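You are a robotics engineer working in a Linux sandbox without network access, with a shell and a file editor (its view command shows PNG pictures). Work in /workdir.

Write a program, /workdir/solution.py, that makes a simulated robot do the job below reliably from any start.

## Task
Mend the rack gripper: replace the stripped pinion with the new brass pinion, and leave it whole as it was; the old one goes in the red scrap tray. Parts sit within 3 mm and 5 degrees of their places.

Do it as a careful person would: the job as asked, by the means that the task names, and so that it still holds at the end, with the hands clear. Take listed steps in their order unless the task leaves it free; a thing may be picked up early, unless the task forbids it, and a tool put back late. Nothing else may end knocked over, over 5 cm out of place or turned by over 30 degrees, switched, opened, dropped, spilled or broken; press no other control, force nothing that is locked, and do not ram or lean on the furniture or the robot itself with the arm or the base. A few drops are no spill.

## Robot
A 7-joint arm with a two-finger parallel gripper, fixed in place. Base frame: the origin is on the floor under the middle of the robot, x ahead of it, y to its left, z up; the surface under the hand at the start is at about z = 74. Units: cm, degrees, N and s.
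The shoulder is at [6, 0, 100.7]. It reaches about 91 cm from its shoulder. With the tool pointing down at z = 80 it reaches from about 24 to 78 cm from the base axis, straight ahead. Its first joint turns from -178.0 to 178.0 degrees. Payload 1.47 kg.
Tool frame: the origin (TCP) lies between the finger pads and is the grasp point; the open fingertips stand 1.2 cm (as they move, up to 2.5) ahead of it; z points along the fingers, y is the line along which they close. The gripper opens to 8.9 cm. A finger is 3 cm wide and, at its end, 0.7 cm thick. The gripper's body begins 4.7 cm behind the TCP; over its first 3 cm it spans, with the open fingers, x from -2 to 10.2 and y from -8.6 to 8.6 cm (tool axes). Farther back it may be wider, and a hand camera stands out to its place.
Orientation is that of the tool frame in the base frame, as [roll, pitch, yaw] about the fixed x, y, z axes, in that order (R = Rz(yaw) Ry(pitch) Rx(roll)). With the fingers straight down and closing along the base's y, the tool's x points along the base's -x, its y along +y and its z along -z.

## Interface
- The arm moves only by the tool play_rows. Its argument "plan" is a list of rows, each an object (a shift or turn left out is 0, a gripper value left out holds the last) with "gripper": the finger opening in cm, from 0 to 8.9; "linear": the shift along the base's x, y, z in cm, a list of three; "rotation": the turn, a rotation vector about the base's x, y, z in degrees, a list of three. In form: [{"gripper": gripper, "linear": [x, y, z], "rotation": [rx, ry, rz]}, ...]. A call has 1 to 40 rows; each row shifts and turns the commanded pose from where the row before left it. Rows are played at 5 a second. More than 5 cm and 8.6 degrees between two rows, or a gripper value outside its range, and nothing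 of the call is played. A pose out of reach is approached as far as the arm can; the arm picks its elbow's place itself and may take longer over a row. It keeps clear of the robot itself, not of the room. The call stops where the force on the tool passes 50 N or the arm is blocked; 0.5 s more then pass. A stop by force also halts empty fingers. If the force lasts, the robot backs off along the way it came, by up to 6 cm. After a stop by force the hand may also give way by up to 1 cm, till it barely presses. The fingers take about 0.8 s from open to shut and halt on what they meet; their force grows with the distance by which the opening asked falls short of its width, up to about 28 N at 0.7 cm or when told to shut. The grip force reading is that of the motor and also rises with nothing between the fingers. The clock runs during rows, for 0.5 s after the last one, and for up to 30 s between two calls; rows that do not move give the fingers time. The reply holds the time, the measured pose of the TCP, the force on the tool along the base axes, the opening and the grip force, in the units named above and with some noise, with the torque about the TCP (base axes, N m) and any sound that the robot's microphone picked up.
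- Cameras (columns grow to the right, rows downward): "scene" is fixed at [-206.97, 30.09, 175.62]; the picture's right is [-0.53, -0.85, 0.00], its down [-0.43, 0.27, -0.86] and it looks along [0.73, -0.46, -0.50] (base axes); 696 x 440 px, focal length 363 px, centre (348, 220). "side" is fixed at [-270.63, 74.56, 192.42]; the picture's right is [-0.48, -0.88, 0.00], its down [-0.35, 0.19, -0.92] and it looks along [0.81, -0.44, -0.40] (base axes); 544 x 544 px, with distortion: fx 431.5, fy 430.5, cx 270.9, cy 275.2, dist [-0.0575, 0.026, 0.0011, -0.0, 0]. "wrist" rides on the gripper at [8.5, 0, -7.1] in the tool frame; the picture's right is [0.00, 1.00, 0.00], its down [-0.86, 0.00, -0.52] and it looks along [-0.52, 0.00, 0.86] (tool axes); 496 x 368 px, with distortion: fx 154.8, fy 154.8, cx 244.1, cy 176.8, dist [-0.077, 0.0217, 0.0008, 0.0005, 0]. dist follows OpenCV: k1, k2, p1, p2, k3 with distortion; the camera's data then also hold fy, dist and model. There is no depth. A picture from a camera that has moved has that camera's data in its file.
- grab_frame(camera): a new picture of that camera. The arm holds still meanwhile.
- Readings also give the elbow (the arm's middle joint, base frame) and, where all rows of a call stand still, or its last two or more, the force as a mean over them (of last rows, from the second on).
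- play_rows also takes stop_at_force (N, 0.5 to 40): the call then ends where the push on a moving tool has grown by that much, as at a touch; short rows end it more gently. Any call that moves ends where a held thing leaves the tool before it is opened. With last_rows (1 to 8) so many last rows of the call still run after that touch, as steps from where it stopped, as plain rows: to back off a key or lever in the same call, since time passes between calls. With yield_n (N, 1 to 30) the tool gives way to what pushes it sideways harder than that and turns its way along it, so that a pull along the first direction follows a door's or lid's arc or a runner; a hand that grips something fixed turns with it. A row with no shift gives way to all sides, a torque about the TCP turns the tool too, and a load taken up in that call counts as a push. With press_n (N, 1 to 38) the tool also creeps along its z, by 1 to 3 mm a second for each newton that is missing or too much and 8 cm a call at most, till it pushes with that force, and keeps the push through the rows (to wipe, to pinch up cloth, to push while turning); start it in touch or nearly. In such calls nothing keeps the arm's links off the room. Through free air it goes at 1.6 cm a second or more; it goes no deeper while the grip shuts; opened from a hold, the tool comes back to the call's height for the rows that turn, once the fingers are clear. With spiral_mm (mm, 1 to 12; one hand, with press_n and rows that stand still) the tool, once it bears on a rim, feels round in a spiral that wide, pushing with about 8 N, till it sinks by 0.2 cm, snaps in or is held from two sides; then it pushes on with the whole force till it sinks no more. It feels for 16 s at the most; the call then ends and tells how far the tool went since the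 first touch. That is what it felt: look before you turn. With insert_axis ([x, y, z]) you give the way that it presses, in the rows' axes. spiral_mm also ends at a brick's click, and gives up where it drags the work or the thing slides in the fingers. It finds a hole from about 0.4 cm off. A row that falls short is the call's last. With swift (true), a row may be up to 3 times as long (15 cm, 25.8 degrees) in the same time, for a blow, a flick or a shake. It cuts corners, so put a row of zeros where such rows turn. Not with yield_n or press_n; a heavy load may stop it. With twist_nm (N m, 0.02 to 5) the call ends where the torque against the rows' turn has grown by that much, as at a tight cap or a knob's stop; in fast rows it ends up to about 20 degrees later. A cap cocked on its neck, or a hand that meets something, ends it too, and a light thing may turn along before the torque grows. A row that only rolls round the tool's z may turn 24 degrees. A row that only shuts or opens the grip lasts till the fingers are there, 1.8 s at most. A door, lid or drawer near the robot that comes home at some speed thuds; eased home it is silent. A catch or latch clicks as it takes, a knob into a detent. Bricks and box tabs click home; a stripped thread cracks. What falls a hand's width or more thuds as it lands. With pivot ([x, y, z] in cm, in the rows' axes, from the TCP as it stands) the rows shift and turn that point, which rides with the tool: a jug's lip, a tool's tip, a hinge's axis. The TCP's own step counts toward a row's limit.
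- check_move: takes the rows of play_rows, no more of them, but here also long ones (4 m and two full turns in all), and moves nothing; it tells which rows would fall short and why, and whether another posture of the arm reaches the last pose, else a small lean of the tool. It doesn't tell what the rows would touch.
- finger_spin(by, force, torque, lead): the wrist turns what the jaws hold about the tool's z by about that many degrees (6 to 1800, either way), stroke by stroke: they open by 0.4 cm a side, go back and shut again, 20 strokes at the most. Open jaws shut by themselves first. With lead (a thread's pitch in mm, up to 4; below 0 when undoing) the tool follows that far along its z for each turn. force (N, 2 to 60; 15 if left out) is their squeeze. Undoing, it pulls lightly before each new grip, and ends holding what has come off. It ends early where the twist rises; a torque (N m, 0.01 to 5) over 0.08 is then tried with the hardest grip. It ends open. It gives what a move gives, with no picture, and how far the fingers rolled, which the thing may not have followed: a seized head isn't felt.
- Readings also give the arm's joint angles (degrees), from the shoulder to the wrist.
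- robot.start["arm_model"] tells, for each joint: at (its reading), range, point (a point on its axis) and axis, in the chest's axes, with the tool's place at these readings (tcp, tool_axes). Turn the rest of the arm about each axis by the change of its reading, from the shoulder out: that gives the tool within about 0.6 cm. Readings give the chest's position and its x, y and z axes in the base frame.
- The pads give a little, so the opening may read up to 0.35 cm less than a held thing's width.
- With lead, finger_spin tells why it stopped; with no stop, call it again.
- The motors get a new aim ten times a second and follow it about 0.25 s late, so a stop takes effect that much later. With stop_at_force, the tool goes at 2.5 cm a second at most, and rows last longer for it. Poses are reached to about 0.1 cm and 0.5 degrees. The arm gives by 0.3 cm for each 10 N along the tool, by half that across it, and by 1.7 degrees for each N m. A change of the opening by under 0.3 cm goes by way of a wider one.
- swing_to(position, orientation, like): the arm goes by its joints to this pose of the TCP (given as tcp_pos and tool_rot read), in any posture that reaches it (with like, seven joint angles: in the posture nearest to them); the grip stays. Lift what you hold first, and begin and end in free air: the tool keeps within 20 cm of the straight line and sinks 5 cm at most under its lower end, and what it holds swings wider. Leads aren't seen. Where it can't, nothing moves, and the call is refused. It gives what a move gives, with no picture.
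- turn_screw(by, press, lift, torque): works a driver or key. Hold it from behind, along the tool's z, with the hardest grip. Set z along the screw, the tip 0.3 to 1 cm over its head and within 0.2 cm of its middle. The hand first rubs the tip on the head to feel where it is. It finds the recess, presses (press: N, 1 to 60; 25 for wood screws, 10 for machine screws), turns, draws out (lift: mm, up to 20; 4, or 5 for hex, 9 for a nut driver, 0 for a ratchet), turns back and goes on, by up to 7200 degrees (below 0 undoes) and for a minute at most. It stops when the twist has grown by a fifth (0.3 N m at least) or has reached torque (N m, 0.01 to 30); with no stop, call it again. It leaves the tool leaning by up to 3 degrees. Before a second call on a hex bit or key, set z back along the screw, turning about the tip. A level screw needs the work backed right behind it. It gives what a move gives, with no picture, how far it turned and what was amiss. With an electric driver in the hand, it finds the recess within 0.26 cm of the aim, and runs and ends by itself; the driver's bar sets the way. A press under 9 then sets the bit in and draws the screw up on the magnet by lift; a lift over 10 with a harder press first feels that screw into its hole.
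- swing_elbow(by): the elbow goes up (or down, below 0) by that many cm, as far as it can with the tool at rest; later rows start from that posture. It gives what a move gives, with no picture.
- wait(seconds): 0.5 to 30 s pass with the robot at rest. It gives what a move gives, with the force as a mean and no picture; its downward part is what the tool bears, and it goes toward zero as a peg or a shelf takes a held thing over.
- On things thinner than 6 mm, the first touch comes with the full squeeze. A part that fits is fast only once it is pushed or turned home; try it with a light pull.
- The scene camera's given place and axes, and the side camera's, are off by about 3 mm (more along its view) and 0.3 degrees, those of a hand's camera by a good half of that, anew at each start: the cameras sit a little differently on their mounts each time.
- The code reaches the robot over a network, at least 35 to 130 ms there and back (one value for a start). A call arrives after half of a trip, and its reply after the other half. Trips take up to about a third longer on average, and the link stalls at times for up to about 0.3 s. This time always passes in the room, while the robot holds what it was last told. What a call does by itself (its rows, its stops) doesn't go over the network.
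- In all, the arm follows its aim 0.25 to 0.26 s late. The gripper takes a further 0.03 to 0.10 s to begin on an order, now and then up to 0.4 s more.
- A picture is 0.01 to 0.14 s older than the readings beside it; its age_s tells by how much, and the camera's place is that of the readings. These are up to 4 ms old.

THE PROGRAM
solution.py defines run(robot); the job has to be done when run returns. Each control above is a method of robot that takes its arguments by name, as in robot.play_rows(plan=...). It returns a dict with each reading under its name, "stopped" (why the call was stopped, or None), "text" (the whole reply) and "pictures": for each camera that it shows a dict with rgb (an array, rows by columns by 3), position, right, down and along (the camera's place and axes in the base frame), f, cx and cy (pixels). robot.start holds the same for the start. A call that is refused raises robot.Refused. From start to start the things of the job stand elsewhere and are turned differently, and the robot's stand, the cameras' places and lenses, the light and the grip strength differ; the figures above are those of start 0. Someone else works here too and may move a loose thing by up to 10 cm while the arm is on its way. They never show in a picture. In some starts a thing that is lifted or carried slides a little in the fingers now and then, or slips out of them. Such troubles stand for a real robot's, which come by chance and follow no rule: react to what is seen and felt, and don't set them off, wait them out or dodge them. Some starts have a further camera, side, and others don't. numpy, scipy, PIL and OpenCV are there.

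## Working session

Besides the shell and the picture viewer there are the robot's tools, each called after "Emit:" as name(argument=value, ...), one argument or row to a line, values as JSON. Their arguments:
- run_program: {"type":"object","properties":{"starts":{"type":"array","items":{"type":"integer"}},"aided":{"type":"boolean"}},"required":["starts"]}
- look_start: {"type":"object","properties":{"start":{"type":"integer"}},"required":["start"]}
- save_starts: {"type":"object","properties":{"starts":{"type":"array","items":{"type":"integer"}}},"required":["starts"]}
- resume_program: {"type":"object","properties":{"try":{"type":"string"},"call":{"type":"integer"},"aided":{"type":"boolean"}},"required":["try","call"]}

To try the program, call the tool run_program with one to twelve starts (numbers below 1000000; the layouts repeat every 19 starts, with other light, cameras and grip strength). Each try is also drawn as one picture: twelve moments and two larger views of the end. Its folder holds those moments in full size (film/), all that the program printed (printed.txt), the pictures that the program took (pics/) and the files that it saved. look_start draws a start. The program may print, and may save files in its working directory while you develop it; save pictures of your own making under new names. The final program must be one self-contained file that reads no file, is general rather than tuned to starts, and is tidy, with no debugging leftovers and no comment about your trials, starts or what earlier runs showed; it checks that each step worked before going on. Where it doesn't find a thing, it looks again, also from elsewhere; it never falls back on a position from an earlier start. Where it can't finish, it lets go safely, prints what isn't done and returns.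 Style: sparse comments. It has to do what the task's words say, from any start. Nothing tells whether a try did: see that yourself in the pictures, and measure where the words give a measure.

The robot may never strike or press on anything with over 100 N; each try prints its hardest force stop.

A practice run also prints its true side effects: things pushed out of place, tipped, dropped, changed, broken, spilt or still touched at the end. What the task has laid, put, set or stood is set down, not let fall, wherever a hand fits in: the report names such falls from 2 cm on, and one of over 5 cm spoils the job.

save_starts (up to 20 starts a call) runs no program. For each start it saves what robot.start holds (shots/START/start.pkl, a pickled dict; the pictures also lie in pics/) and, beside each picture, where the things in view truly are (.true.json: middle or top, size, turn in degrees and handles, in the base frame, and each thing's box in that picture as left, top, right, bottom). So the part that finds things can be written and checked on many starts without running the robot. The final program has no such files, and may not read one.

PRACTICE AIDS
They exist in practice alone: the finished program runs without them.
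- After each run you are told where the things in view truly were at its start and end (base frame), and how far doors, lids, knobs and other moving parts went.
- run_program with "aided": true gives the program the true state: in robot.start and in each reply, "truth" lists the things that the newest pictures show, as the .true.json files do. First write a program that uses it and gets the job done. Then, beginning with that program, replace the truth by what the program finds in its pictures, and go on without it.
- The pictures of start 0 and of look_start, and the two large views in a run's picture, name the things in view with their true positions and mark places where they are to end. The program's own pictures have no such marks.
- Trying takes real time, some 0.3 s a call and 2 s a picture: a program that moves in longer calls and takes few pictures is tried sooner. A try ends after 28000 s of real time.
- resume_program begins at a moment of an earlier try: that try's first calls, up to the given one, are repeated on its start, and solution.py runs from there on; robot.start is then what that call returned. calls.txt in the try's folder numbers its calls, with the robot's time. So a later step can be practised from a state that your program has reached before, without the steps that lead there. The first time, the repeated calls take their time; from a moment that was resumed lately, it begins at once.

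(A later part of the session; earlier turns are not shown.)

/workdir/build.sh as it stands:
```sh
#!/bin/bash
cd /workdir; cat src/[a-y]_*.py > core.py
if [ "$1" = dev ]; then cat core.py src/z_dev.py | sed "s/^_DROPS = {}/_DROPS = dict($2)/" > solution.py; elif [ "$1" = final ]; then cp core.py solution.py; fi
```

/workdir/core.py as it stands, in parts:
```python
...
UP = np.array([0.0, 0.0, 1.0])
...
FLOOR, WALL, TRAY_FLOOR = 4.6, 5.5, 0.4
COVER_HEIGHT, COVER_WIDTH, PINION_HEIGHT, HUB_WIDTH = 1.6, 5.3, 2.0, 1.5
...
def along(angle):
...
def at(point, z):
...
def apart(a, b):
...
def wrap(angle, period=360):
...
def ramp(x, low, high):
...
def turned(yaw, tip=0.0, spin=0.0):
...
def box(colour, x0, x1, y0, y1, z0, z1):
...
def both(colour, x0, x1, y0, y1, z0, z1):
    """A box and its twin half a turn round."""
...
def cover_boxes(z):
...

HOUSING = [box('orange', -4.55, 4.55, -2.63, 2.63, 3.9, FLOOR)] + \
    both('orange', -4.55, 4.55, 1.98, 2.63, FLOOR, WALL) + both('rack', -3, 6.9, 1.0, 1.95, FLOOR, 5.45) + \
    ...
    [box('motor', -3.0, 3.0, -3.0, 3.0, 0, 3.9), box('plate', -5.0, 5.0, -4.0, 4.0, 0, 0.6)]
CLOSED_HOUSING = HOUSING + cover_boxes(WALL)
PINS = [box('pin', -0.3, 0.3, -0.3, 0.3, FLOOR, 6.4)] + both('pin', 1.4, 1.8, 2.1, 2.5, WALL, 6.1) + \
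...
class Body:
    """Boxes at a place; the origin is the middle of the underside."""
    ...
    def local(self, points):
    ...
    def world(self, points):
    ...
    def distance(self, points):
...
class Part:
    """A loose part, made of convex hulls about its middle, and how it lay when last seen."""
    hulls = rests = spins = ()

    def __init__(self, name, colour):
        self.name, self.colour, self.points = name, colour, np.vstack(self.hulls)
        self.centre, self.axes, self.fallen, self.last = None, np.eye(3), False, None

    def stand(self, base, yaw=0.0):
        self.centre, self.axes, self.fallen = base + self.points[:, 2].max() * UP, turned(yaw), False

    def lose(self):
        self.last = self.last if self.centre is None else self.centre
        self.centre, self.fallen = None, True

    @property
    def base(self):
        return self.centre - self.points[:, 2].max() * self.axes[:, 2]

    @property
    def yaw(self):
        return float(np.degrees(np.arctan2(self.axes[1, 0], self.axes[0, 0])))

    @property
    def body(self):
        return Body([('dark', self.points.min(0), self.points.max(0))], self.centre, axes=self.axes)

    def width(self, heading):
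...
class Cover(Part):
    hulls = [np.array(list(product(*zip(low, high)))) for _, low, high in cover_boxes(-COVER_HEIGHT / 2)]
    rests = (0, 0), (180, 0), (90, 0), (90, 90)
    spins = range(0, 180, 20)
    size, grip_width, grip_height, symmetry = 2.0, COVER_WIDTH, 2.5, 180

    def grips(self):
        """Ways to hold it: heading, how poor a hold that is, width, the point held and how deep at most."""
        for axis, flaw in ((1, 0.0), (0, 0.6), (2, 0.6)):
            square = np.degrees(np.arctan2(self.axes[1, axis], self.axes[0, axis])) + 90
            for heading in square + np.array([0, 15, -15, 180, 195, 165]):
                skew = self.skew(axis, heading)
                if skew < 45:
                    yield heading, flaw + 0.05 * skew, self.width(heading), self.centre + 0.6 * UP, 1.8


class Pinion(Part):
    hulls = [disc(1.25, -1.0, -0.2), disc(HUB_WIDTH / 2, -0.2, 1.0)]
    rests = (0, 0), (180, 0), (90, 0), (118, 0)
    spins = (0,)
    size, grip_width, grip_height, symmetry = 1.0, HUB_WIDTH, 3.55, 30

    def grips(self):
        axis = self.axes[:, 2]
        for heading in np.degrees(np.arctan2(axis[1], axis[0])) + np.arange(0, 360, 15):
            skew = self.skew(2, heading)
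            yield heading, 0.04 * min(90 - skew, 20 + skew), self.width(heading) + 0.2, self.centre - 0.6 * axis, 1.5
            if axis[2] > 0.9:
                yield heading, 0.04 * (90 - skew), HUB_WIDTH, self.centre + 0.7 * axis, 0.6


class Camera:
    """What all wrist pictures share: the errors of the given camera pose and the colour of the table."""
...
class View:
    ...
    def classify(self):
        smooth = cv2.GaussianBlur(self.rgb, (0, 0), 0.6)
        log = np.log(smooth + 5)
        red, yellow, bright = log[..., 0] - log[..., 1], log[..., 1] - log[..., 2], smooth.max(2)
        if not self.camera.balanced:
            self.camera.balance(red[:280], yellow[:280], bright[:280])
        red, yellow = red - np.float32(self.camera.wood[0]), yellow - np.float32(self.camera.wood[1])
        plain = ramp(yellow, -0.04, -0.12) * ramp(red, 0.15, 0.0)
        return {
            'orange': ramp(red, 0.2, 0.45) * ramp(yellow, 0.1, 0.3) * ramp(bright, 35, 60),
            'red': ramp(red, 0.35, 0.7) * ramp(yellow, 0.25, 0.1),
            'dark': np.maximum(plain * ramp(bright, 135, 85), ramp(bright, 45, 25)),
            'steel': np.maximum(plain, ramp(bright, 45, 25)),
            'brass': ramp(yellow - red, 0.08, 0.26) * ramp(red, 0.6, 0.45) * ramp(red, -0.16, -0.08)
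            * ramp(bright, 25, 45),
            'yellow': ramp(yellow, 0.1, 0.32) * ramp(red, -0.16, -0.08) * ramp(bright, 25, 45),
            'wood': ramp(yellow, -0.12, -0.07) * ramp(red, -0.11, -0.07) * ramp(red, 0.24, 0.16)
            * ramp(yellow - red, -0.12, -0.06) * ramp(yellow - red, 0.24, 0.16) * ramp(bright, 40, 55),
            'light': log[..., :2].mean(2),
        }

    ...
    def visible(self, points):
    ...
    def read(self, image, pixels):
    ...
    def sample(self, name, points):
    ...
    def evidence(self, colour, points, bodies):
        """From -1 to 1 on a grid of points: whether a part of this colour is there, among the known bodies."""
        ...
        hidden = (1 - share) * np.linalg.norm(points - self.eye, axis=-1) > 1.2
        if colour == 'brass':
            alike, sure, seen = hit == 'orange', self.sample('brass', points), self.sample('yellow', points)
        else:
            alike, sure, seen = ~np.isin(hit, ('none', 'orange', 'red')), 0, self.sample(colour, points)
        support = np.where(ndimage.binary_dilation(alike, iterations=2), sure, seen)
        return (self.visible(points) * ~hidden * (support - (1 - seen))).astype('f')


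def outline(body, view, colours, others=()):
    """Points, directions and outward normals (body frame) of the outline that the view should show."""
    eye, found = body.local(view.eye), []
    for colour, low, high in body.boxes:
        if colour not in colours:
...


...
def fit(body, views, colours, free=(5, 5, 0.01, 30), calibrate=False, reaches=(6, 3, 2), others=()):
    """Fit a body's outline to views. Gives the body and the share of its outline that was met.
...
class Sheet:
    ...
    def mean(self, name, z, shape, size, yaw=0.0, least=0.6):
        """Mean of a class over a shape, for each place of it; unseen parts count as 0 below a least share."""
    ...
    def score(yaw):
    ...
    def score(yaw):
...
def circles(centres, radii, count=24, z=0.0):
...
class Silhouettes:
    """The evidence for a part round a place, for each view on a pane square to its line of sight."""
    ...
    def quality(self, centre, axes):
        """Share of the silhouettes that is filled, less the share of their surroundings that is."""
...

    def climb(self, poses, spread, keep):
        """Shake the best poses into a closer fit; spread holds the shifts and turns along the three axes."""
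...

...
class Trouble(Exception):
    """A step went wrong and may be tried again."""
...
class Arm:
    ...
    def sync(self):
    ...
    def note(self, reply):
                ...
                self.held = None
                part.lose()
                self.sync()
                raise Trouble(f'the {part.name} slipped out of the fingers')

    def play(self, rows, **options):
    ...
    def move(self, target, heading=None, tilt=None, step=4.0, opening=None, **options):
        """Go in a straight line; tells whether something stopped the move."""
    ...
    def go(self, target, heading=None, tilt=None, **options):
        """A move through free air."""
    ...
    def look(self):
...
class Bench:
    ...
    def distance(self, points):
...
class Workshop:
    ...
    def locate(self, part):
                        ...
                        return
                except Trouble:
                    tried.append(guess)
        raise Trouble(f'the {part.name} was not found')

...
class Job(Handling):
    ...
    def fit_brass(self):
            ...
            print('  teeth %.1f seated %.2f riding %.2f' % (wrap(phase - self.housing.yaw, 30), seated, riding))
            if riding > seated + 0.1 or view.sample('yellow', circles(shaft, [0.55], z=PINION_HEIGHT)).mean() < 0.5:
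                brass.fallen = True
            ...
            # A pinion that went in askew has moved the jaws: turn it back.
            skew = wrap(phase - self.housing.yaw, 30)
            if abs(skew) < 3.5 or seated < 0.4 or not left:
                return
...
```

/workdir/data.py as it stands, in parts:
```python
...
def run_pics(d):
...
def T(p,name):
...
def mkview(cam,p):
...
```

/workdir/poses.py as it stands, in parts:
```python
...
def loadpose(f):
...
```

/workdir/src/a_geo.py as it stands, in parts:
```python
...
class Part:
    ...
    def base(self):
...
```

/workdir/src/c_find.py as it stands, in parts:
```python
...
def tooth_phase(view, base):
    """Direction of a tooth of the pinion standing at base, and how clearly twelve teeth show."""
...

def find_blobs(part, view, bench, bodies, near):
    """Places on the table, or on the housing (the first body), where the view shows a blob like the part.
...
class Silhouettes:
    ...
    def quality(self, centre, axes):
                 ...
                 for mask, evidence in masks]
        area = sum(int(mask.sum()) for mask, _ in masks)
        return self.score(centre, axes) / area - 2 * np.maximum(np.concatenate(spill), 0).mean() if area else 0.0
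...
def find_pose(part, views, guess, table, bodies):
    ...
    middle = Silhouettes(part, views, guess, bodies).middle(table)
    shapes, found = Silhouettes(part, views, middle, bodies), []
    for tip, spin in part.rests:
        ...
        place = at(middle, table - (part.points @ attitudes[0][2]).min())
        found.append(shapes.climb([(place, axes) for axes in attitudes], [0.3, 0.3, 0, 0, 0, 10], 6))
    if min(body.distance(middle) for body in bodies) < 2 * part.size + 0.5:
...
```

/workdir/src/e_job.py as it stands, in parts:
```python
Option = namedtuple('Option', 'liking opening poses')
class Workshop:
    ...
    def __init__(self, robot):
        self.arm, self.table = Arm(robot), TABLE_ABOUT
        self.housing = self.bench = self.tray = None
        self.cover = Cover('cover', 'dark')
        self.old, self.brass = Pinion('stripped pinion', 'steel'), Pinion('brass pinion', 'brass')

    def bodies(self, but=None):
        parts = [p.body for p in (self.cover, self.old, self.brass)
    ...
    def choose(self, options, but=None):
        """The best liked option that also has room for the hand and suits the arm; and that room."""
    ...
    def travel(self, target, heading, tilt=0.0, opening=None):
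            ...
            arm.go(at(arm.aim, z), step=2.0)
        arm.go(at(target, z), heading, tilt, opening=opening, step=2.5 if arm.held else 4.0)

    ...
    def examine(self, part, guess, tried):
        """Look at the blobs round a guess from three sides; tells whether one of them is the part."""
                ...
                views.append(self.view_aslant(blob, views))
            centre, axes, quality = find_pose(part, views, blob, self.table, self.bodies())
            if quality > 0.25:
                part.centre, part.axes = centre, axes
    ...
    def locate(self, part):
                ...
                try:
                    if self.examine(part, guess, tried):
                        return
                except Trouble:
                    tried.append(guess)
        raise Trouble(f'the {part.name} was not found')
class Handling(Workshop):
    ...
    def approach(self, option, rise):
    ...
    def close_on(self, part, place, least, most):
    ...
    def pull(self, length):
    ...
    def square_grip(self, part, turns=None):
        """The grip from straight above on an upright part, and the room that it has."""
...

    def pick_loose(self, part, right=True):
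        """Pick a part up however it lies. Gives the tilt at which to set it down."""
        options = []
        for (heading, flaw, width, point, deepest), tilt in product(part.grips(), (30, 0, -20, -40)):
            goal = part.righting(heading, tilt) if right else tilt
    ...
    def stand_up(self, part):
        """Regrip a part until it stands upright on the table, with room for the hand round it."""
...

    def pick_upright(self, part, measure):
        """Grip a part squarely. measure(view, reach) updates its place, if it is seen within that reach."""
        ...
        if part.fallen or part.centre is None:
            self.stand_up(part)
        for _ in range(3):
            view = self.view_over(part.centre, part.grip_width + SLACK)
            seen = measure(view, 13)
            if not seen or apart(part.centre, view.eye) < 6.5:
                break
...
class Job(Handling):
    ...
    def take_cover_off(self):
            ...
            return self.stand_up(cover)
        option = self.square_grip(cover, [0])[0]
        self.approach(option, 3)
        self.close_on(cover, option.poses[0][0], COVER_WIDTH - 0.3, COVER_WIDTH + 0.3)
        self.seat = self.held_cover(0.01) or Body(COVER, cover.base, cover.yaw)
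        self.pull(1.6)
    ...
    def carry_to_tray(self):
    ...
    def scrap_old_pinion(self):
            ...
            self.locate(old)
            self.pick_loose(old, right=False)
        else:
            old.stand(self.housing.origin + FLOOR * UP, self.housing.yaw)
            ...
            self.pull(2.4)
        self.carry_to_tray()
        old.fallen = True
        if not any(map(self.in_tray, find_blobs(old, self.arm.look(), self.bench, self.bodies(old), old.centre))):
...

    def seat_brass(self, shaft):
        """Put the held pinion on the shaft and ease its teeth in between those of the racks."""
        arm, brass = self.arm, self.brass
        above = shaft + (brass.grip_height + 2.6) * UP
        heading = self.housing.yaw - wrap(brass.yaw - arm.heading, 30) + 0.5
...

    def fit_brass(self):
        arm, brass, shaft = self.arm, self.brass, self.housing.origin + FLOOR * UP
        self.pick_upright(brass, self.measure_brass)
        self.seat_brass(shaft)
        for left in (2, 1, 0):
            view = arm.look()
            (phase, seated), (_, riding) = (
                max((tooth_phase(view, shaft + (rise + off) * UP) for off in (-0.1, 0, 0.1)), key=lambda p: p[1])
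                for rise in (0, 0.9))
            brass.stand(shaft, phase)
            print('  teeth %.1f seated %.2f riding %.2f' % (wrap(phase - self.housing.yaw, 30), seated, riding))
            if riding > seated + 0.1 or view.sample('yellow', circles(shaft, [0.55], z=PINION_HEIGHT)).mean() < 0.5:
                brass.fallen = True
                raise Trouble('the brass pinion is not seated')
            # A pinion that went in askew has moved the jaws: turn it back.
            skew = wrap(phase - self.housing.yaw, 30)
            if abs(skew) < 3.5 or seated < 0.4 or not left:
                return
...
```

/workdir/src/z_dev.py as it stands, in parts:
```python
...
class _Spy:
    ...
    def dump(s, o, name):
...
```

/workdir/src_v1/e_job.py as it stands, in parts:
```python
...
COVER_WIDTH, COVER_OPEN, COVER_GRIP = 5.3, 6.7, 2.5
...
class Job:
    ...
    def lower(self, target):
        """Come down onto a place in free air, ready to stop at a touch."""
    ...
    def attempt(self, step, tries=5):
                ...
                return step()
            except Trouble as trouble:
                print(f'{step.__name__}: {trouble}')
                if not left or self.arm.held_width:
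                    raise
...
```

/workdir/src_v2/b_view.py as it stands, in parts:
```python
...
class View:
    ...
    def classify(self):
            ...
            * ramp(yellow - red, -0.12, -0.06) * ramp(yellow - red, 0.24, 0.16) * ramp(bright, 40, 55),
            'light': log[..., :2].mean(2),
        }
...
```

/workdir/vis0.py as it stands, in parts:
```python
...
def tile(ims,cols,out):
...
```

```bash
cd /workdir && cat > t10.py <<'E'
from poses import *
D,V,bodies,part=loadpose('runs/019_start31/pose_19.pk')
H=bodies[0]; ims=[]
def rectv(v,z,hw=8,hh=4.5,res=0.02):
    a=np.arange(-hw,hw+1e-6,res); b=np.arange(hh,-hh-1e-6,-res); A,B=np.meshgrid(a,b)
    P=H.world(np.stack([A,B,0*A+z],-1))
    im=v.sample(v.rgb,P)[:,:,::-1].astype('u1').copy()
    for i in range(-8,9):
        for j in range(-4,5): cv2.circle(im,(int((i+hw)/res),int((hh-j)/res)),2 if i or j else 4,(0,255,0),-1)
    return im
tile([rectv(V[0],5.45),rectv(V[1],5.45),rectv(V[0],9.6),rectv(V[2],9.6)],2,'tmp/a.png')
print([H.local(v.eye).round(1) for v in V])
E
python3 t10.py
```

```text
[array([-2.2,  1.3, 24.8]), array([12.5, -0.1, 21.6]), array([ -6.6, -11. ,  21.5])]
```

View /workdir/tmp/a.png

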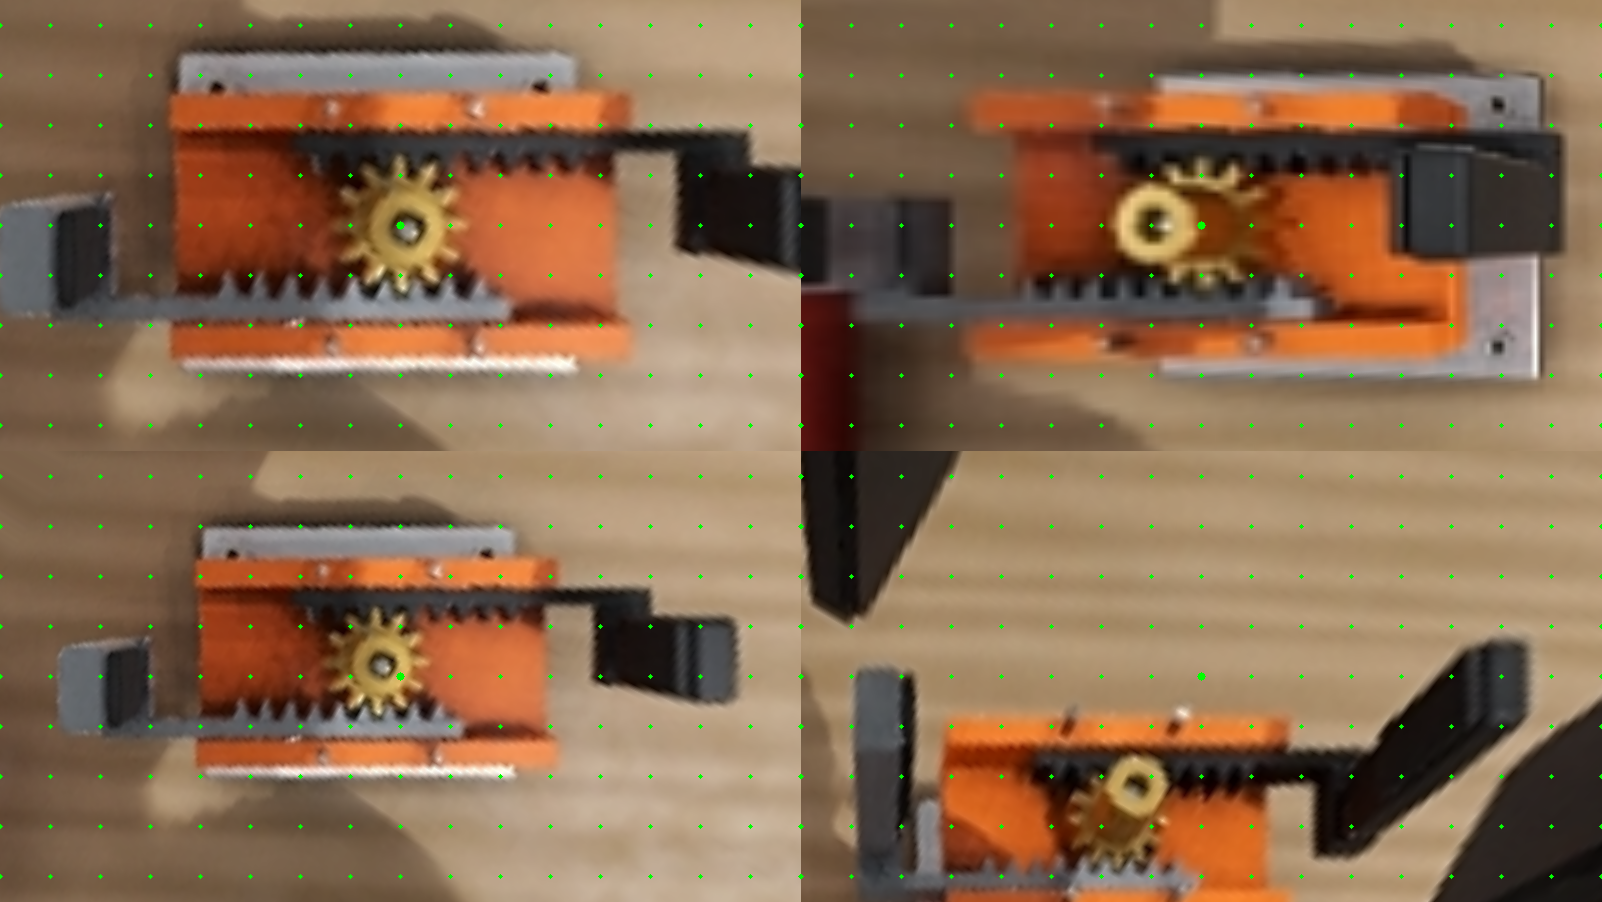

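```bash
cd /workdir && cat > ed.py <<'E'
def sub(f,a,b):
    f='/workdir/src/'+f; s=open(f).read(); assert s.count(a)==1,(f,a,s.count(a)); open(f,'w').write(s.replace(a,b))
def between(f,a,b,new):
    f='/workdir/src/'+f; s=open(f).read(); i=s.index(a); j=s.index(b,i) if b else len(s); open(f,'w').write(s[:i]+new+s[j:])
E
python3 - <<'E'
from ed import *
between('a_geo.py','HOUSING = [box','CLOSED_HOUSING',"""HOUSING = [box('orange', -4.55, 4.55, -2.63, 2.63, 3.9, FLOOR), *both('orange', -4.55, 4.55, 1.98, 2.63, FLOOR, WALL),
           *both('rack', -2.1, 6.9, 1.4, 1.95, FLOOR, 5.45), *both('rack', -2.0, 3.8, 1.1, 1.4, FLOOR, 5.45),
           *both('rack', 5.4, 7.0, -1.0, 1.95, FLOOR, 6.2), *both('rack', 5.4, 7.0, -1.0, 1.0, FLOOR, 9.6),
           box('motor', -3.0, 3.0, -3.0, 3.0, 0, 3.9), box('plate', -5.0, 5.0, -4.0, 4.0, 0, 0.6)]
""")
between('a_geo.py','PINS = ','COVER = ',"""PINS = [box('pin', -0.3, 0.3, -0.3, 0.3, FLOOR, 6.4), *both('pin', 1.3, 1.7, 2.15, 2.5, WALL, 6.1),
        *both('pin', -1.7, -1.3, 2.15, 2.5, WALL, 6.1)]
""")
sub('a_geo.py','''    """A loose part, made of convex hulls about its middle, and how it lay when last seen."""
    hulls = rests = spins = ()
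''','''    """A loose part, made of convex hulls about its middle, and how it lay when last seen.

    rests are its stable attitudes on a table, seats its heights and attitudes over the housing's middle."""
    hulls = rests = seats = spins = ()
''')
sub('a_geo.py',"""    hulls = [np.array(list(product(*zip(low, high)))) for _, low, high in cover_boxes(-COVER_HEIGHT / 2)]
    rests = (0, 0), (180, 0), (90, 0), (90, 90)
""","""    hulls = [np.array(list(product(*(np.linspace(a, b, 2 + int((b - a) / 1.4)) for a, b in zip(low, high)))))
             for _, low, high in cover_boxes(-COVER_HEIGHT / 2)]
    rests = (0, 0), (180, 0), (90, 0), (90, 90)
    seats = (WALL + 0.8, 0), (WALL + 1.36, 0)
""")
sub('a_geo.py',"""    spins = (0,)
""","""    seats = (FLOOR + 1, 0), (FLOOR + 1.85, 0), (FLOOR + 1, 180)
    spins = (0,)
""")
between('b_view.py',"        plain = ramp(yellow","        return {","""        plain = ramp(yellow, -0.04, -0.12) * ramp(red, 0.15, 0.0)
        warm = np.maximum(ramp(red, -0.16, -0.08) * ramp(bright, 25, 45), ramp(bright, 235, 250))
        brass = warm * ramp(yellow - red, 0.08, 0.26) * ramp(red, 0.6, 0.45)
""")
between('b_view.py',"            'brass': ramp","            'wood'","""            'brass': brass,
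            'yellow': np.maximum(brass, warm * ramp(yellow, 0.1, 0.32)),
""")
between('b_view.py',"        if colour == 'brass':","def outline","""        if colour == 'brass':
            alike, seen, sure = hit != 'none', self.sample('yellow', points), self.sample('brass', points)
            doubtful = sure - (1 - sure) * (1 - 0.75 * seen)
        else:
            alike, seen = ~np.isin(hit, ('none', 'orange', 'red')), self.sample(colour, points)
            doubtful = seen - 1
        value = np.where(ndimage.binary_dilation(alike, iterations=2), doubtful, 2 * seen - 1)
        return (self.visible(points) * ~hidden * value).astype('f')


""")
between('c_find.py',"    def climb(",None,'''    def climb(self, poses, spread, keep, flaw=None):
        """Shake the best poses into a closer fit; spread holds the shifts and turns along the three axes."""
        def better(best, pose):
            value = self.score(*pose)
            if flaw and value > best[0]:
                value -= flaw(*pose)
            return (value, *pose) if value > best[0] else best

        chance, scored = np.random.default_rng(0), [better([-np.inf], pose) for pose in poses]
        for count, size, rounds in ((keep, 1.0, 30), (keep // 3 + 1, 0.5, 60), (1, 0.2, 120)):
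            scored = sorted(scored, key=lambda s: -s[0])[:count]
            for i in range(len(scored)):
                for step in chance.normal(size=(rounds, 6)) * (chance.random((rounds, 6)) < 0.6) * spread * size:
                    turn = Rotation.from_rotvec(step[3:], degrees=True).as_matrix()
                    scored[i] = better(scored[i], (scored[i][1] + step[:3], turn @ scored[i][2]))
        return scored[0]


def find_pose(part, views, guess, table, bodies):
    """Middle and axes of a part near the guess, and how well they fit. Only beside a body can it lie askew."""
    def flaw(centre, axes):
        points = centre + part.points @ axes.T
        gap = min(points[:, 2].min() - table, *(body.distance(points).min() for body in near))
        return 1000 * part.size * max(-0.1 - gap, gap - 0.3 * part.size, 0)

    middle = Silhouettes(part, views, guess, bodies).middle(table)
    shapes, found, housing = Silhouettes(part, views, middle, bodies), [], bodies[0]
    near = [body for body in bodies if body.distance(middle) < 2 * part.size + 0.5]
    for tip, spin in part.rests:
        attitudes = [turned(yaw, tip, spin) for yaw in range(0, 360, 15)]
        place = at(middle, table - (part.points @ attitudes[0][2]).min())
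        found.append((1.0, shapes.climb([(place, axes) for axes in attitudes], [0.3, 0.3, 0, 0, 0, 10], 6)))
    if apart(middle, housing.origin) < 2:
        for height, tip in part.seats:
            pose = housing.origin + height * UP, turned(housing.yaw, tip)
            found.append((1.05, (shapes.score(*pose), *pose)))
    if near:
        attitudes = [turned(yaw, tip, spin) for tip in range(0, 181, 20) for spin in part.spins
                     for yaw in np.linspace(0, 360, 1 + int(17 * along(tip)[1]), endpoint=False)]
        found.append((0.95, shapes.climb([(middle, axes) for axes in attitudes], [0.3] * 3 + [10] * 3, 24, flaw)))
    _, centre, axes = max(found, key=lambda f: f[0] * f[1][0])[1]
    return centre, axes, shapes.quality(centre, axes)


''')
sub('d_arm.py',"""                part.lose()
                self.sync()
""","""                part.lose()
                self.play([{'gripper': 1.0}, {'linear': [0, 0, 0.3]}])
                self.sync()
""")
sub('e_job.py',"""                except Trouble:
                    tried.append(guess)
""","""                except Trouble as trouble:
                    print(f'Looking for the {part.name}: {trouble}.')
""")
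sub('e_job.py',"if riding > seated + 0.1 or view.sample('yellow', circles(shaft, [0.55], z=PINION_HEIGHT)).mean() < 0.5:","if riding > seated + 0.05 or view.sample('brass', circles(shaft, [0.55], z=PINION_HEIGHT)).mean() < 0.3:")
sub('e_job.py',"skew = wrap(phase - self.housing.yaw, 30)\n","skew = wrap(phase - self.housing.yaw - 8, 30) + 8\n")
sub('e_job.py',"if abs(skew) < 3.5 or","if abs(skew) < 4 or")
E
./build.sh; cat > t11.py <<'E'
from poses import *
from multiprocessing import Pool
def one(f):
    D,V,bodies,part=loadpose(f)
    bodies[0]=Body(HOUSING+PINS,bodies[0].origin,bodies[0].yaw)
    t0=time.time(); c,R,q=find_pose(part,V,D['guess'],D['table'],bodies); t=D['true']
    D.update(c=c,R=R,q=q); pickle.dump(D,open(f,'wb'))
    return '%s %s loc %s err %s tilt %.0f/%s q %.2f %.1fs'%(f[5:],part.name[:3],bodies[0].local(c).round(1),t and (c-t['centre']).round(1),np.degrees(np.arccos(np.clip(R[2,2],-1,1))),t and t['tilt'],q,time.time()-t0)
cv2.setNumThreads(1)
with Pool(2) as p:
    for r in p.imap(one,sys.argv[1:]): print(r)
E
OMP_NUM_THREADS=1 python3 t11.py runs/019_start3[024]/pose_*.pk | cut -c5-
cat > t9.py <<'E'
from data import *
from core import *
for d in sorted(glob.glob('runs/01[5-9]_start*')):
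    P=run_pics(d)
    if len(P)<5 or 'w' not in P[-1]: continue
    cam=Camera(); V=[None]+[mkview(cam,p) for p in P[1:20]]
    cam.mount=P[-1]['mount']
    for p,v in zip(P[1:],V[1:]):
        t=T(p,'brass pinion')
        if t and p['name'].endswith('fit_brass') and np.linalg.norm(t['centre']-p['tcp'])<8 and p['w']>2:
            print(d[5:],'%.2f'%v.sample('brass', circles(np.array(t['centre'])-UP, [0.55], z=PINION_HEIGHT)).mean())
E
python3 t9.py
```

```text
start30/pose_19.pk bra loc [-3.5 -9.   1. ] err [-0.   0.  -0.1] tilt 0/0 q 0.70 1.1s
start30/pose_25.pk bra loc [-0.7  1.3  1.1] err [9.  5.1 0.1] tilt 118/0 q -0.57 1.9s
start30/pose_27.pk bra loc [1.  0.3 1.1] err [9.4 3.2 0.1] tilt 118/0 q -0.13 1.9s
start30/pose_37.pk bra loc [-3.5 -8.7  1. ] err [-0.   0.  -0.1] tilt 0/0 q 0.73 1.0s
start30/pose_44.pk bra loc [0.  0.  5.6] err [-0.   0.1 -0.1] tilt 0/0 q 0.24 1.7s
start30/pose_47.pk bra loc [-0.1  0.   5.6] err [-0.1  0.2 -0. ] tilt 115/0 q 0.15 1.7s
start30/pose_60.pk bra loc [0.  0.  5.6] err [-0.   0.1 -0.1] tilt 0/0 q 0.23 1.8s
start30/pose_63.pk bra loc [-0.2  0.2  5.8] err [-0.1  0.3  0.1] tilt 130/0 q 0.12 1.8s
start30/pose_78.pk bra loc [0.  0.  5.6] err [-0.   0.1 -0.1] tilt 0/0 q 0.31 1.6s
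start30/pose_81.pk bra loc [0.  0.  4.9] err [ 0.  -0.  -0.8] tilt 1/0 q 0.16 1.7s
start32/pose_13.pk cov loc [ -9.9 -19.    0.8] err [ 0.  -0.  -0.1] tilt 0/0 q 0.80 1.3s
start32/pose_22.pk bra loc [0.  0.  5.6] err [-0.  -0.1 -0.1] tilt 0/0 q 0.45 1.6s
start32/pose_25.pk bra loc [0.  0.  6.5] err [-0.  -0.1  0.8] tilt 0/0 q 0.47 1.6s
start32/pose_28.pk bra loc [0.  0.  6.5] err [ 0.1  0.  -0. ] tilt 0/4 q 0.41 1.5s
start32/pose_31.pk bra loc [-13.4  -2.7   1. ] err [ 0.  -0.  -0.1] tilt 0/0 q 0.83 1.0s
start32/pose_38.pk bra loc [0.  0.  5.6] err [-0.   0.  -0.1] tilt 0/0 q 0.37 1.6s
start32/pose_41.pk bra loc [0.  0.  5.6] err [-0.   0.  -0.1] tilt 0/0 q 0.47 1.6s
start32/pose_44.pk bra loc [-18.2  -3.6   1. ] err [-0.   0.  -0.1] tilt 0/0 q 0.69 1.1s
start32/pose_51.pk bra loc [0.  0.  5.6] err [ 0.1  0.  -0.1] tilt 0/0 q 0.39 1.6s
start32/pose_54.pk bra loc [0.  0.  6.5] err [0.1 0.  0.8] tilt 0/0 q 0.44 1.5s
start32/pose_57.pk bra loc [0.  0.  5.6] err [ 0.1 -0.1 -0.1] tilt 0/0 q 0.33 1.5s
start34/pose_16.pk bra loc [4.4 5.7 1. ] err [0.  0.1 0. ] tilt 0/0 q 0.70 1.5s
start34/pose_19.pk bra loc [15.1 -4.4  1. ] err [ 0.  -0.1  0. ] tilt 0/0 q 0.65 1.0s
start34/pose_26.pk bra loc [0.  0.  5.6] err [-0.  0.  0.] tilt 0/0 q 0.24 1.7s
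start34/pose_29.pk bra loc [15.1 -6.   1. ] err [0.1 0.  0. ] tilt 0/0 q 0.50 1.1s
start34/pose_36.pk bra loc [0.  0.  5.6] err [-0.  0.  0.] tilt 0/0 q 0.25 1.7s
start34/pose_39.pk bra loc [-0.   0.4  5.9] err [0.4 0.  0.3] tilt 88/0 q 0.28 1.7s
start34/pose_42.pk bra loc [0.  0.  5.6] err [-0.  0.  0.] tilt 0/0 q 0.28 1.6s
start34/pose_45.pk bra loc [14.9 -6.   1. ] err [-0.  -0.1  0. ] tilt 0/0 q 0.54 1.0s
start34/pose_52.pk bra loc [0.  0.  5.6] err [-0.  0.  0.] tilt 0/0 q 0.25 1.5s
start34/pose_55.pk bra loc [-0.2  0.1  5.7] err [0.1 0.2 0.1] tilt 126/0 q 0.26 1.7s
start34/pose_58.pk bra loc [0.  0.  5.6] err [-0.  0.  0.] tilt 0/0 q 0.24 1.7s
start34/pose_61.pk bra loc [0.  0.  5.6] err [-0.  0.  0.] tilt 0/0 q 0.24 1.6s
015_start34 0.94
015_start36 0.95
018_start29 0.97
018_start32 0.96
019_start31 0.00
019_start32 0.74
```

```bash
cd /workdir && python3 poses.py runs/019_start30/pose_47.pk runs/019_start30/pose_63.pk runs/019_start34/pose_39.pk runs/019_start32/pose_25.pk; cat > t9.py <<'E'
from data import *
from core import *
ims=[]
for d in sorted(glob.glob('runs/019_start*')):
    P=run_pics(d)
    cam=Camera(); V=[None]+[mkview(cam,p) for p in P[1:]]
    cam.mount=P[-1]['mount']
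    for p,v in zip(P[1:],V[1:]):
        t=T(p,'brass pinion')
        if t and p['name'].endswith('fit_brass') and np.linalg.norm(t['centre']-p['tcp'])<8 and p['w']>2:
            pts=circles(np.array(t['centre'])-UP, [0.55], z=PINION_HEIGHT)
            print(d[5:],cam.wood.round(2),'%.2f'%v.sample('brass', pts).mean(), v.sample(v.rgb,pts).mean((0,1)).round())
E
python3 t9.py
```

```text
019_start30 [0.15 0.19] 0.00 [240. 236. 234.]
019_start31 [0.16 0.24] 0.00 [255. 255. 247.]
019_start31 [0.16 0.24] 0.00 [254. 251. 240.]
019_start32 [0.17 0.33] 0.74 [243. 215. 128.]
019_start32 [0.17 0.33] 0.62 [255. 240. 155.]
019_start32 [0.17 0.33] 0.53 [246. 222. 141.]
019_start34 [0.15 0.26] 0.00 [255. 255. 247.]
019_start34 [0.15 0.26] 0.00 [255. 254. 245.]
019_start34 [0.15 0.26] 0.00 [254. 254. 245.]
```

View /workdir/tmp/a.png

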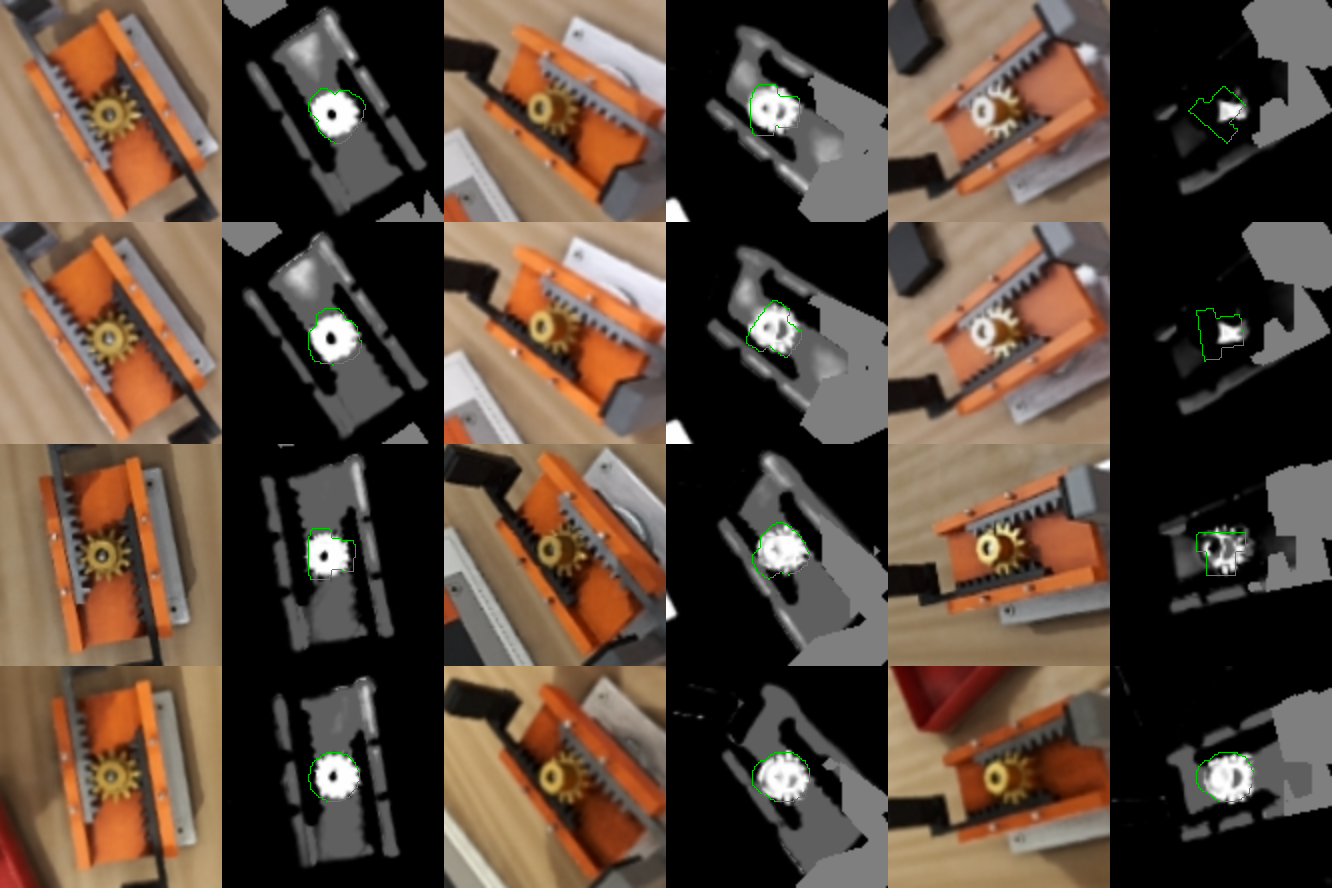

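```bash
cd /workdir && python3 - <<'E'
from ed import *
sub('a_geo.py','''how it lay when last seen.

    rests are its stable attitudes on a table, seats its heights and attitudes over the housing's middle."""
    hulls = rests = seats = spins = ()
''','''how it lay when last seen."""
    hulls = rests = spins = ()
''')
sub('a_geo.py',"    seats = (WALL + 0.8, 0), (WALL + 1.36, 0)\n","")
sub('a_geo.py',"    seats = (FLOOR + 1, 0), (FLOOR + 1.85, 0), (FLOOR + 1, 180)\n","")
sub('b_view.py',"""        warm = np.maximum(ramp(red, -0.16, -0.08) * ramp(bright, 25, 45), ramp(bright, 235, 250))
""","""        warm = np.maximum(ramp(red, -0.16, -0.08) * ramp(bright, 25, 45), ramp(bright, 235, 250))
""")
sub('b_view.py',"""            'light': log""","""            'glare': ramp(smooth[..., 1], 185, 215),
            'light': log""")
sub('b_view.py',"""        return (self.visible(points) * ~hidden * value)""","""        if colour != 'dark':
            value = np.where(value < 0, value * (1 - self.sample('glare', points)), value)
        return (self.visible(points) * ~hidden * value)""")
between('c_find.py','        area = sum(int(mask.sum())','    def climb',"""        weight = sum(np.vdot(mask, 0.2 + 0.8 * np.abs(evidence)) for mask, evidence in masks) + 1
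        return self.score(centre, axes) / weight - 2 * np.maximum(np.concatenate(spill), 0).mean()

""")
between('c_find.py',"    if apart(middle, housing.origin) < 2:","    if near:","")
sub('c_find.py',"shapes, found, housing = Silhouettes(part, views, middle, bodies), [], bodies[0]","shapes, found = Silhouettes(part, views, middle, bodies), []")
sub('c_find.py',"found.append((1.0, shapes.climb([(place, axes) for axes in attitudes], [0.3, 0.3, 0, 0, 0, 10], 6)))","found.append(shapes.climb([(place, axes) for axes in attitudes], [0.3, 0.3, 0, 0, 0, 10], 6))")
sub('c_find.py',"""        found.append((0.95, shapes.climb([(middle, axes) for axes in attitudes], [0.3] * 3 + [10] * 3, 24, flaw)))
    _, centre, axes = max(found, key=lambda f: f[0] * f[1][0])[1]
""","""        value, centre, axes = shapes.climb([(middle, axes) for axes in attitudes], [0.3] * 3 + [10] * 3, 24, flaw)
        found.append((value - 0.05 * abs(value), centre, axes))
    _, centre, axes = max(found, key=lambda f: f[0])
""")
sub('c_find.py',"def find_blobs(",'''def pinion_on(shaft, views):
    """How clearly the teeth of an upright pinion show round the shaft, their direction, and the pinion's base.

    It is either seated or riding on the racks."""
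    found = []
    for rise in (-0.1, 0, 0.1, 0.8, 0.9):
        phases, clarities = zip(*(tooth_phase(view, shaft + rise * UP) for view in views))
        found.append((np.mean(clarities), phases[0], shaft + (0.85 if rise > 0.5 else 0) * UP))
    return max(found, key=lambda f: f[0])


def find_blobs(''')
E
./build.sh; cat > t12.py <<'E'
from poses import *
for f in sys.argv[1:]:
    D,V,bodies,part=loadpose(f); t=D['true']
    if np.hypot(*bodies[0].local(D['guess'])[:2])<4:
        s=bodies[0].origin+FLOOR*UP; c,ph,b=pinion_on(s,V)
        print(f[9:],t and bodies[0].local(np.array(t['centre'])).round(1),t and t['tilt'],'%.2f %.2f'%(c,b[2]-s[2]),[round(np.mean([tooth_phase(v,s+r*UP)[1] for v in V]),2) for r in (0,.85)])
E
python3 t12.py runs/019_start3[024]/pose_*.pk; OMP_NUM_THREADS=1 python3 t11.py runs/019_start3[02]/pose_*.pk | cut -c5-
```

```text
start30/pose_25.pk [-3.5 -8.6  1.1] 0 0.41 0.00 [np.float64(0.35), np.float64(0.26)]
start30/pose_27.pk [-3.5 -8.6  1.1] 0 0.33 0.00 [np.float64(0.27), np.float64(0.23)]
start30/pose_44.pk [ 0.1 -0.   5.7] 0 0.71 0.00 [np.float64(0.71), np.float64(0.37)]
start30/pose_47.pk [ 0.1 -0.   5.7] 0 0.79 0.00 [np.float64(0.76), np.float64(0.48)]
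start30/pose_60.pk [ 0.1 -0.   5.7] 0 0.75 0.00 [np.float64(0.75), np.float64(0.38)]
start30/pose_63.pk [ 0.1 -0.   5.7] 0 0.75 0.00 [np.float64(0.73), np.float64(0.51)]
start30/pose_78.pk [ 0.1 -0.   5.7] 0 0.73 0.00 [np.float64(0.69), np.float64(0.28)]
start30/pose_81.pk [-0.   0.1  5.7] 0 0.78 0.00 [np.float64(0.78), np.float64(0.44)]
start32/pose_22.pk [-0.   0.1  5.7] 0 0.78 0.00 [np.float64(0.78), np.float64(0.28)]
start32/pose_25.pk [-0.   0.1  5.7] 0 0.73 0.00 [np.float64(0.67), np.float64(0.41)]
start32/pose_28.pk [-0.  -0.1  6.5] 4 0.63 0.85 [np.float64(0.58), np.float64(0.64)]
start32/pose_38.pk [0.  0.  5.7] 0 0.76 0.00 [np.float64(0.67), np.float64(0.39)]
start32/pose_41.pk [0.  0.  5.7] 0 0.77 0.00 [np.float64(0.7), np.float64(0.31)]
start32/pose_51.pk [-0.  -0.1  5.7] 0 0.78 0.00 [np.float64(0.69), np.float64(0.36)]
start32/pose_54.pk [-0.  -0.1  5.7] 0 0.76 0.00 [np.float64(0.76), np.float64(0.42)]
start32/pose_57.pk [-0.1  0.   5.7] 0 0.69 0.00 [np.float64(0.69), np.float64(0.38)]
start34/pose_26.pk [0.  0.  5.6] 0 0.78 0.00 [np.float64(0.78), np.float64(0.35)]
start34/pose_36.pk [0.  0.  5.6] 0 0.79 0.00 [np.float64(0.78), np.float64(0.28)]
start34/pose_39.pk [0.  0.  5.6] 0 0.74 0.00 [np.float64(0.74), np.float64(0.44)]
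start34/pose_42.pk [0.  0.  5.6] 0 0.76 0.00 [np.float64(0.71), np.float64(0.3)]
start34/pose_52.pk [0.  0.  5.6] 0 0.79 0.00 [np.float64(0.79), np.float64(0.37)]
start34/pose_55.pk [0.  0.  5.6] 0 0.74 0.00 [np.float64(0.74), np.float64(0.38)]
start34/pose_58.pk [0.  0.  5.6] 0 0.81 0.00 [np.float64(0.81), np.float64(0.35)]
start34/pose_61.pk [0.  0.  5.6] 0 0.73 0.00 [np.float64(0.73), np.float64(0.4)]
start30/pose_19.pk bra loc [-3.5 -9.   1. ] err [-0.   0.  -0.1] tilt 0/0 q 0.82 1.1s
start30/pose_25.pk bra loc [-0.7  1.3  1.1] err [9.  5.1 0.1] tilt 118/0 q -0.86 2.0s
start30/pose_27.pk bra loc [1.  0.3 1.1] err [9.4 3.2 0.1] tilt 118/0 q -0.23 2.0s
start30/pose_37.pk bra loc [-3.5 -8.7  1. ] err [-0.   0.  -0.1] tilt 0/0 q 0.85 1.2s
start30/pose_44.pk bra loc [-0.   0.1  5.6] err [-0.   0.1 -0.1] tilt 1/0 q 0.38 1.7s
start30/pose_47.pk bra loc [-0.2  0.   5.7] err [-0.1  0.2  0. ] tilt 116/0 q 0.27 1.7s
start30/pose_60.pk bra loc [0.3 0.1 5.6] err [ 0.2 -0.1 -0. ] tilt 117/0 q 0.43 1.7s
start30/pose_63.pk bra loc [-0.2 -0.   5.6] err [-0.2  0.2 -0. ] tilt 115/0 q 0.26 1.9s
start30/pose_78.pk bra loc [-0.   0.1  5.9] err [0.  0.1 0.2] tilt 21/0 q 0.47 1.6s
start30/pose_81.pk bra loc [ 0.1 -0.1  4.9] err [-0.  -0.2 -0.7] tilt 2/0 q 0.26 1.8s
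start32/pose_13.pk cov loc [ -9.9 -19.    0.8] err [ 0.  -0.  -0.1] tilt 0/0 q 0.86 1.3s
start32/pose_22.pk bra loc [-0.3  0.2  5.7] err [-0.1  0.3  0. ] tilt 119/0 q 0.61 1.7s
start32/pose_25.pk bra loc [0.1 0.2 6.1] err [0.2 0.  0.4] tilt 14/0 q 0.70 1.6s
start32/pose_28.pk bra loc [-0.1 -0.1  6.4] err [-0.1  0.  -0. ] tilt 18/4 q 0.61 1.6s
start32/pose_31.pk bra loc [-13.4  -2.7   1. ] err [ 0.  -0.  -0.1] tilt 0/0 q 0.92 1.1s
start32/pose_38.pk bra loc [-0.3  0.1  5.6] err [-0.2  0.3 -0. ] tilt 116/0 q 0.54 1.6s
start32/pose_41.pk bra loc [0.3 0.  5.7] err [ 0.2 -0.1 -0. ] tilt 117/0 q 0.64 1.7s
start32/pose_44.pk bra loc [-18.2  -3.6   1. ] err [ 0.   0.  -0.1] tilt 0/0 q 0.85 1.0s
start32/pose_51.pk bra loc [-0.2  0.   5.6] err [-0.   0.2 -0.1] tilt 4/0 q 0.57 1.7s
start32/pose_54.pk bra loc [-0.   0.1  6.1] err [0.1 0.1 0.4] tilt 14/0 q 0.67 1.5s
start32/pose_57.pk bra loc [0.2 0.2 5.7] err [ 0.3 -0.   0.1] tilt 121/0 q 0.50 1.5s
```

```bash
cd /workdir && python3 - <<'E'
from ed import *
f='e_job.py'
sub(f,"""        self.housing = self.bench = self.tray = None
""","""        self.housing = self.bench = self.tray = None
        self.jarred = False
""")
sub(f,"""    def bodies(self, but=None):""","""    @property
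    def shaft(self):
        return self.housing.origin + FLOOR * UP

    def bodies(self, but=None):""")
sub(f,"""            centre, axes, quality = find_pose(part, views, blob, self.table, self.bodies())
""","""            clarity, _, base = pinion_on(self.shaft, views)
            if part is not self.cover and apart(blob, base) < 2 and clarity > 0.52:
                part.stand(base, self.housing.yaw)
                return True
            centre, axes, quality = find_pose(part, views, blob, self.table, self.bodies())
""")
sub(f,"""                    if self.examine(part, guess, tried):
                        return
""","""                    if self.examine(part, guess, tried):
                        self.jarred |= apart(part.centre, self.shaft) < 8
                        return
""")
sub(f,"""        part.lose()
        tried = []
""","""        part.lose()
        self.jarred |= part.last is not None and apart(part.last, self.shaft) < 6
        tried = []
""")
sub(f,"""    def pick_loose(self, part, right=True):
        \"\"\"Pick a part up however it lies. Gives the tilt at which to set it down.\"\"\"
        options = []
""","""    def grip_seated(self, part, turns):
        option = self.square_grip(part, turns)[0]
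        self.approach(option, 3)
        self.close_on(part, option.poses[0][0], part.grip_width - 0.3, part.grip_width + 0.3)

    def pick_loose(self, part, right=True):
        \"\"\"Pick a part up however it lies. Gives the tilt at which to set it down.\"\"\"
        if part is not self.cover and apart(part.base, self.shaft) < 0.01:
            self.grip_seated(part, (-30, 30))
            self.pull(2.4)
            return 0.0
        options = []
""")
sub(f,"""        option = self.square_grip(cover, [0])[0]
        self.approach(option, 3)
        self.close_on(cover, option.poses[0][0], COVER_WIDTH - 0.3, COVER_WIDTH + 0.3)
""","""        self.grip_seated(cover, [0])
""")
between(f,"""            self.pick_loose(old, right=False)
        else:""","        self.carry_to_tray()\n        old.fallen","""        else:
            old.stand(self.shaft, self.housing.yaw)
        self.pick_loose(old, right=False)
""")
sub(f,"""    def pick_upright(self""","""    def close_jaws(self):
        \"\"\"A falling part may have shifted the racks: ease both jaws back to their stops.\"\"\"
        arm, yaw, middle = self.arm, self.housing.yaw, self.housing.origin + 10.4 * UP
        self.approach(self.choose(Option(0, 0.0, [(middle, yaw + half, 0)]) for half in (0, 180))[0], 3)
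        arm.lower(middle)
        for side in (0, 180):
            arm.move(middle + 4.4 * along(yaw + side), step=0.2, stop_at_force=4)
            arm.go(middle, step=1.0)
        self.jarred = False

    def pick_upright(self""")
sub(f,"""            self.stand_up(part)
        for _ in range(3):
""","""            self.stand_up(part)
        if self.jarred:
            self.close_jaws()
        for _ in range(3):
""")
sub(f,"def seat_brass(self, shaft):","def seat_brass(self):")
sub(f,"""        arm, brass = self.arm, self.brass
        above = shaft""","""        arm, brass, shaft = self.arm, self.brass, self.shaft
        above = shaft""")
between(f,"    def fit_brass(self):","            # A pinion that went","""    def fit_brass(self):
        arm, brass, shaft = self.arm, self.brass, self.shaft
        self.pick_upright(brass, self.measure_brass)
        self.seat_brass()
        for left in (2, 1, 0):
            clarity, phase, base = pinion_on(shaft, [arm.look()])
            brass.stand(base, phase)
            print('  teeth %.1f clarity %.2f rise %.1f' % (wrap(phase - self.housing.yaw, 30), clarity, base[2] - shaft[2]))
            if clarity < 0.35 or base[2] > shaft[2]:
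                brass.fallen = True
                raise Trouble('the brass pinion is not seated')
""")
sub(f,"or seated < 0.4 or not left","or clarity < 0.5 or not left")
sub(f,"opening=opening, step=2.5","opening=opening, step=2.5")
E
grep -n "opening or 0\|opening is not None" src/*.py; ./build.sh dev
```

```text
src/d_arm.py:86:        if opening is not None:
src/e_job.py:66:        points = self.swept(path, max(arm.opening, opening or 0))
```

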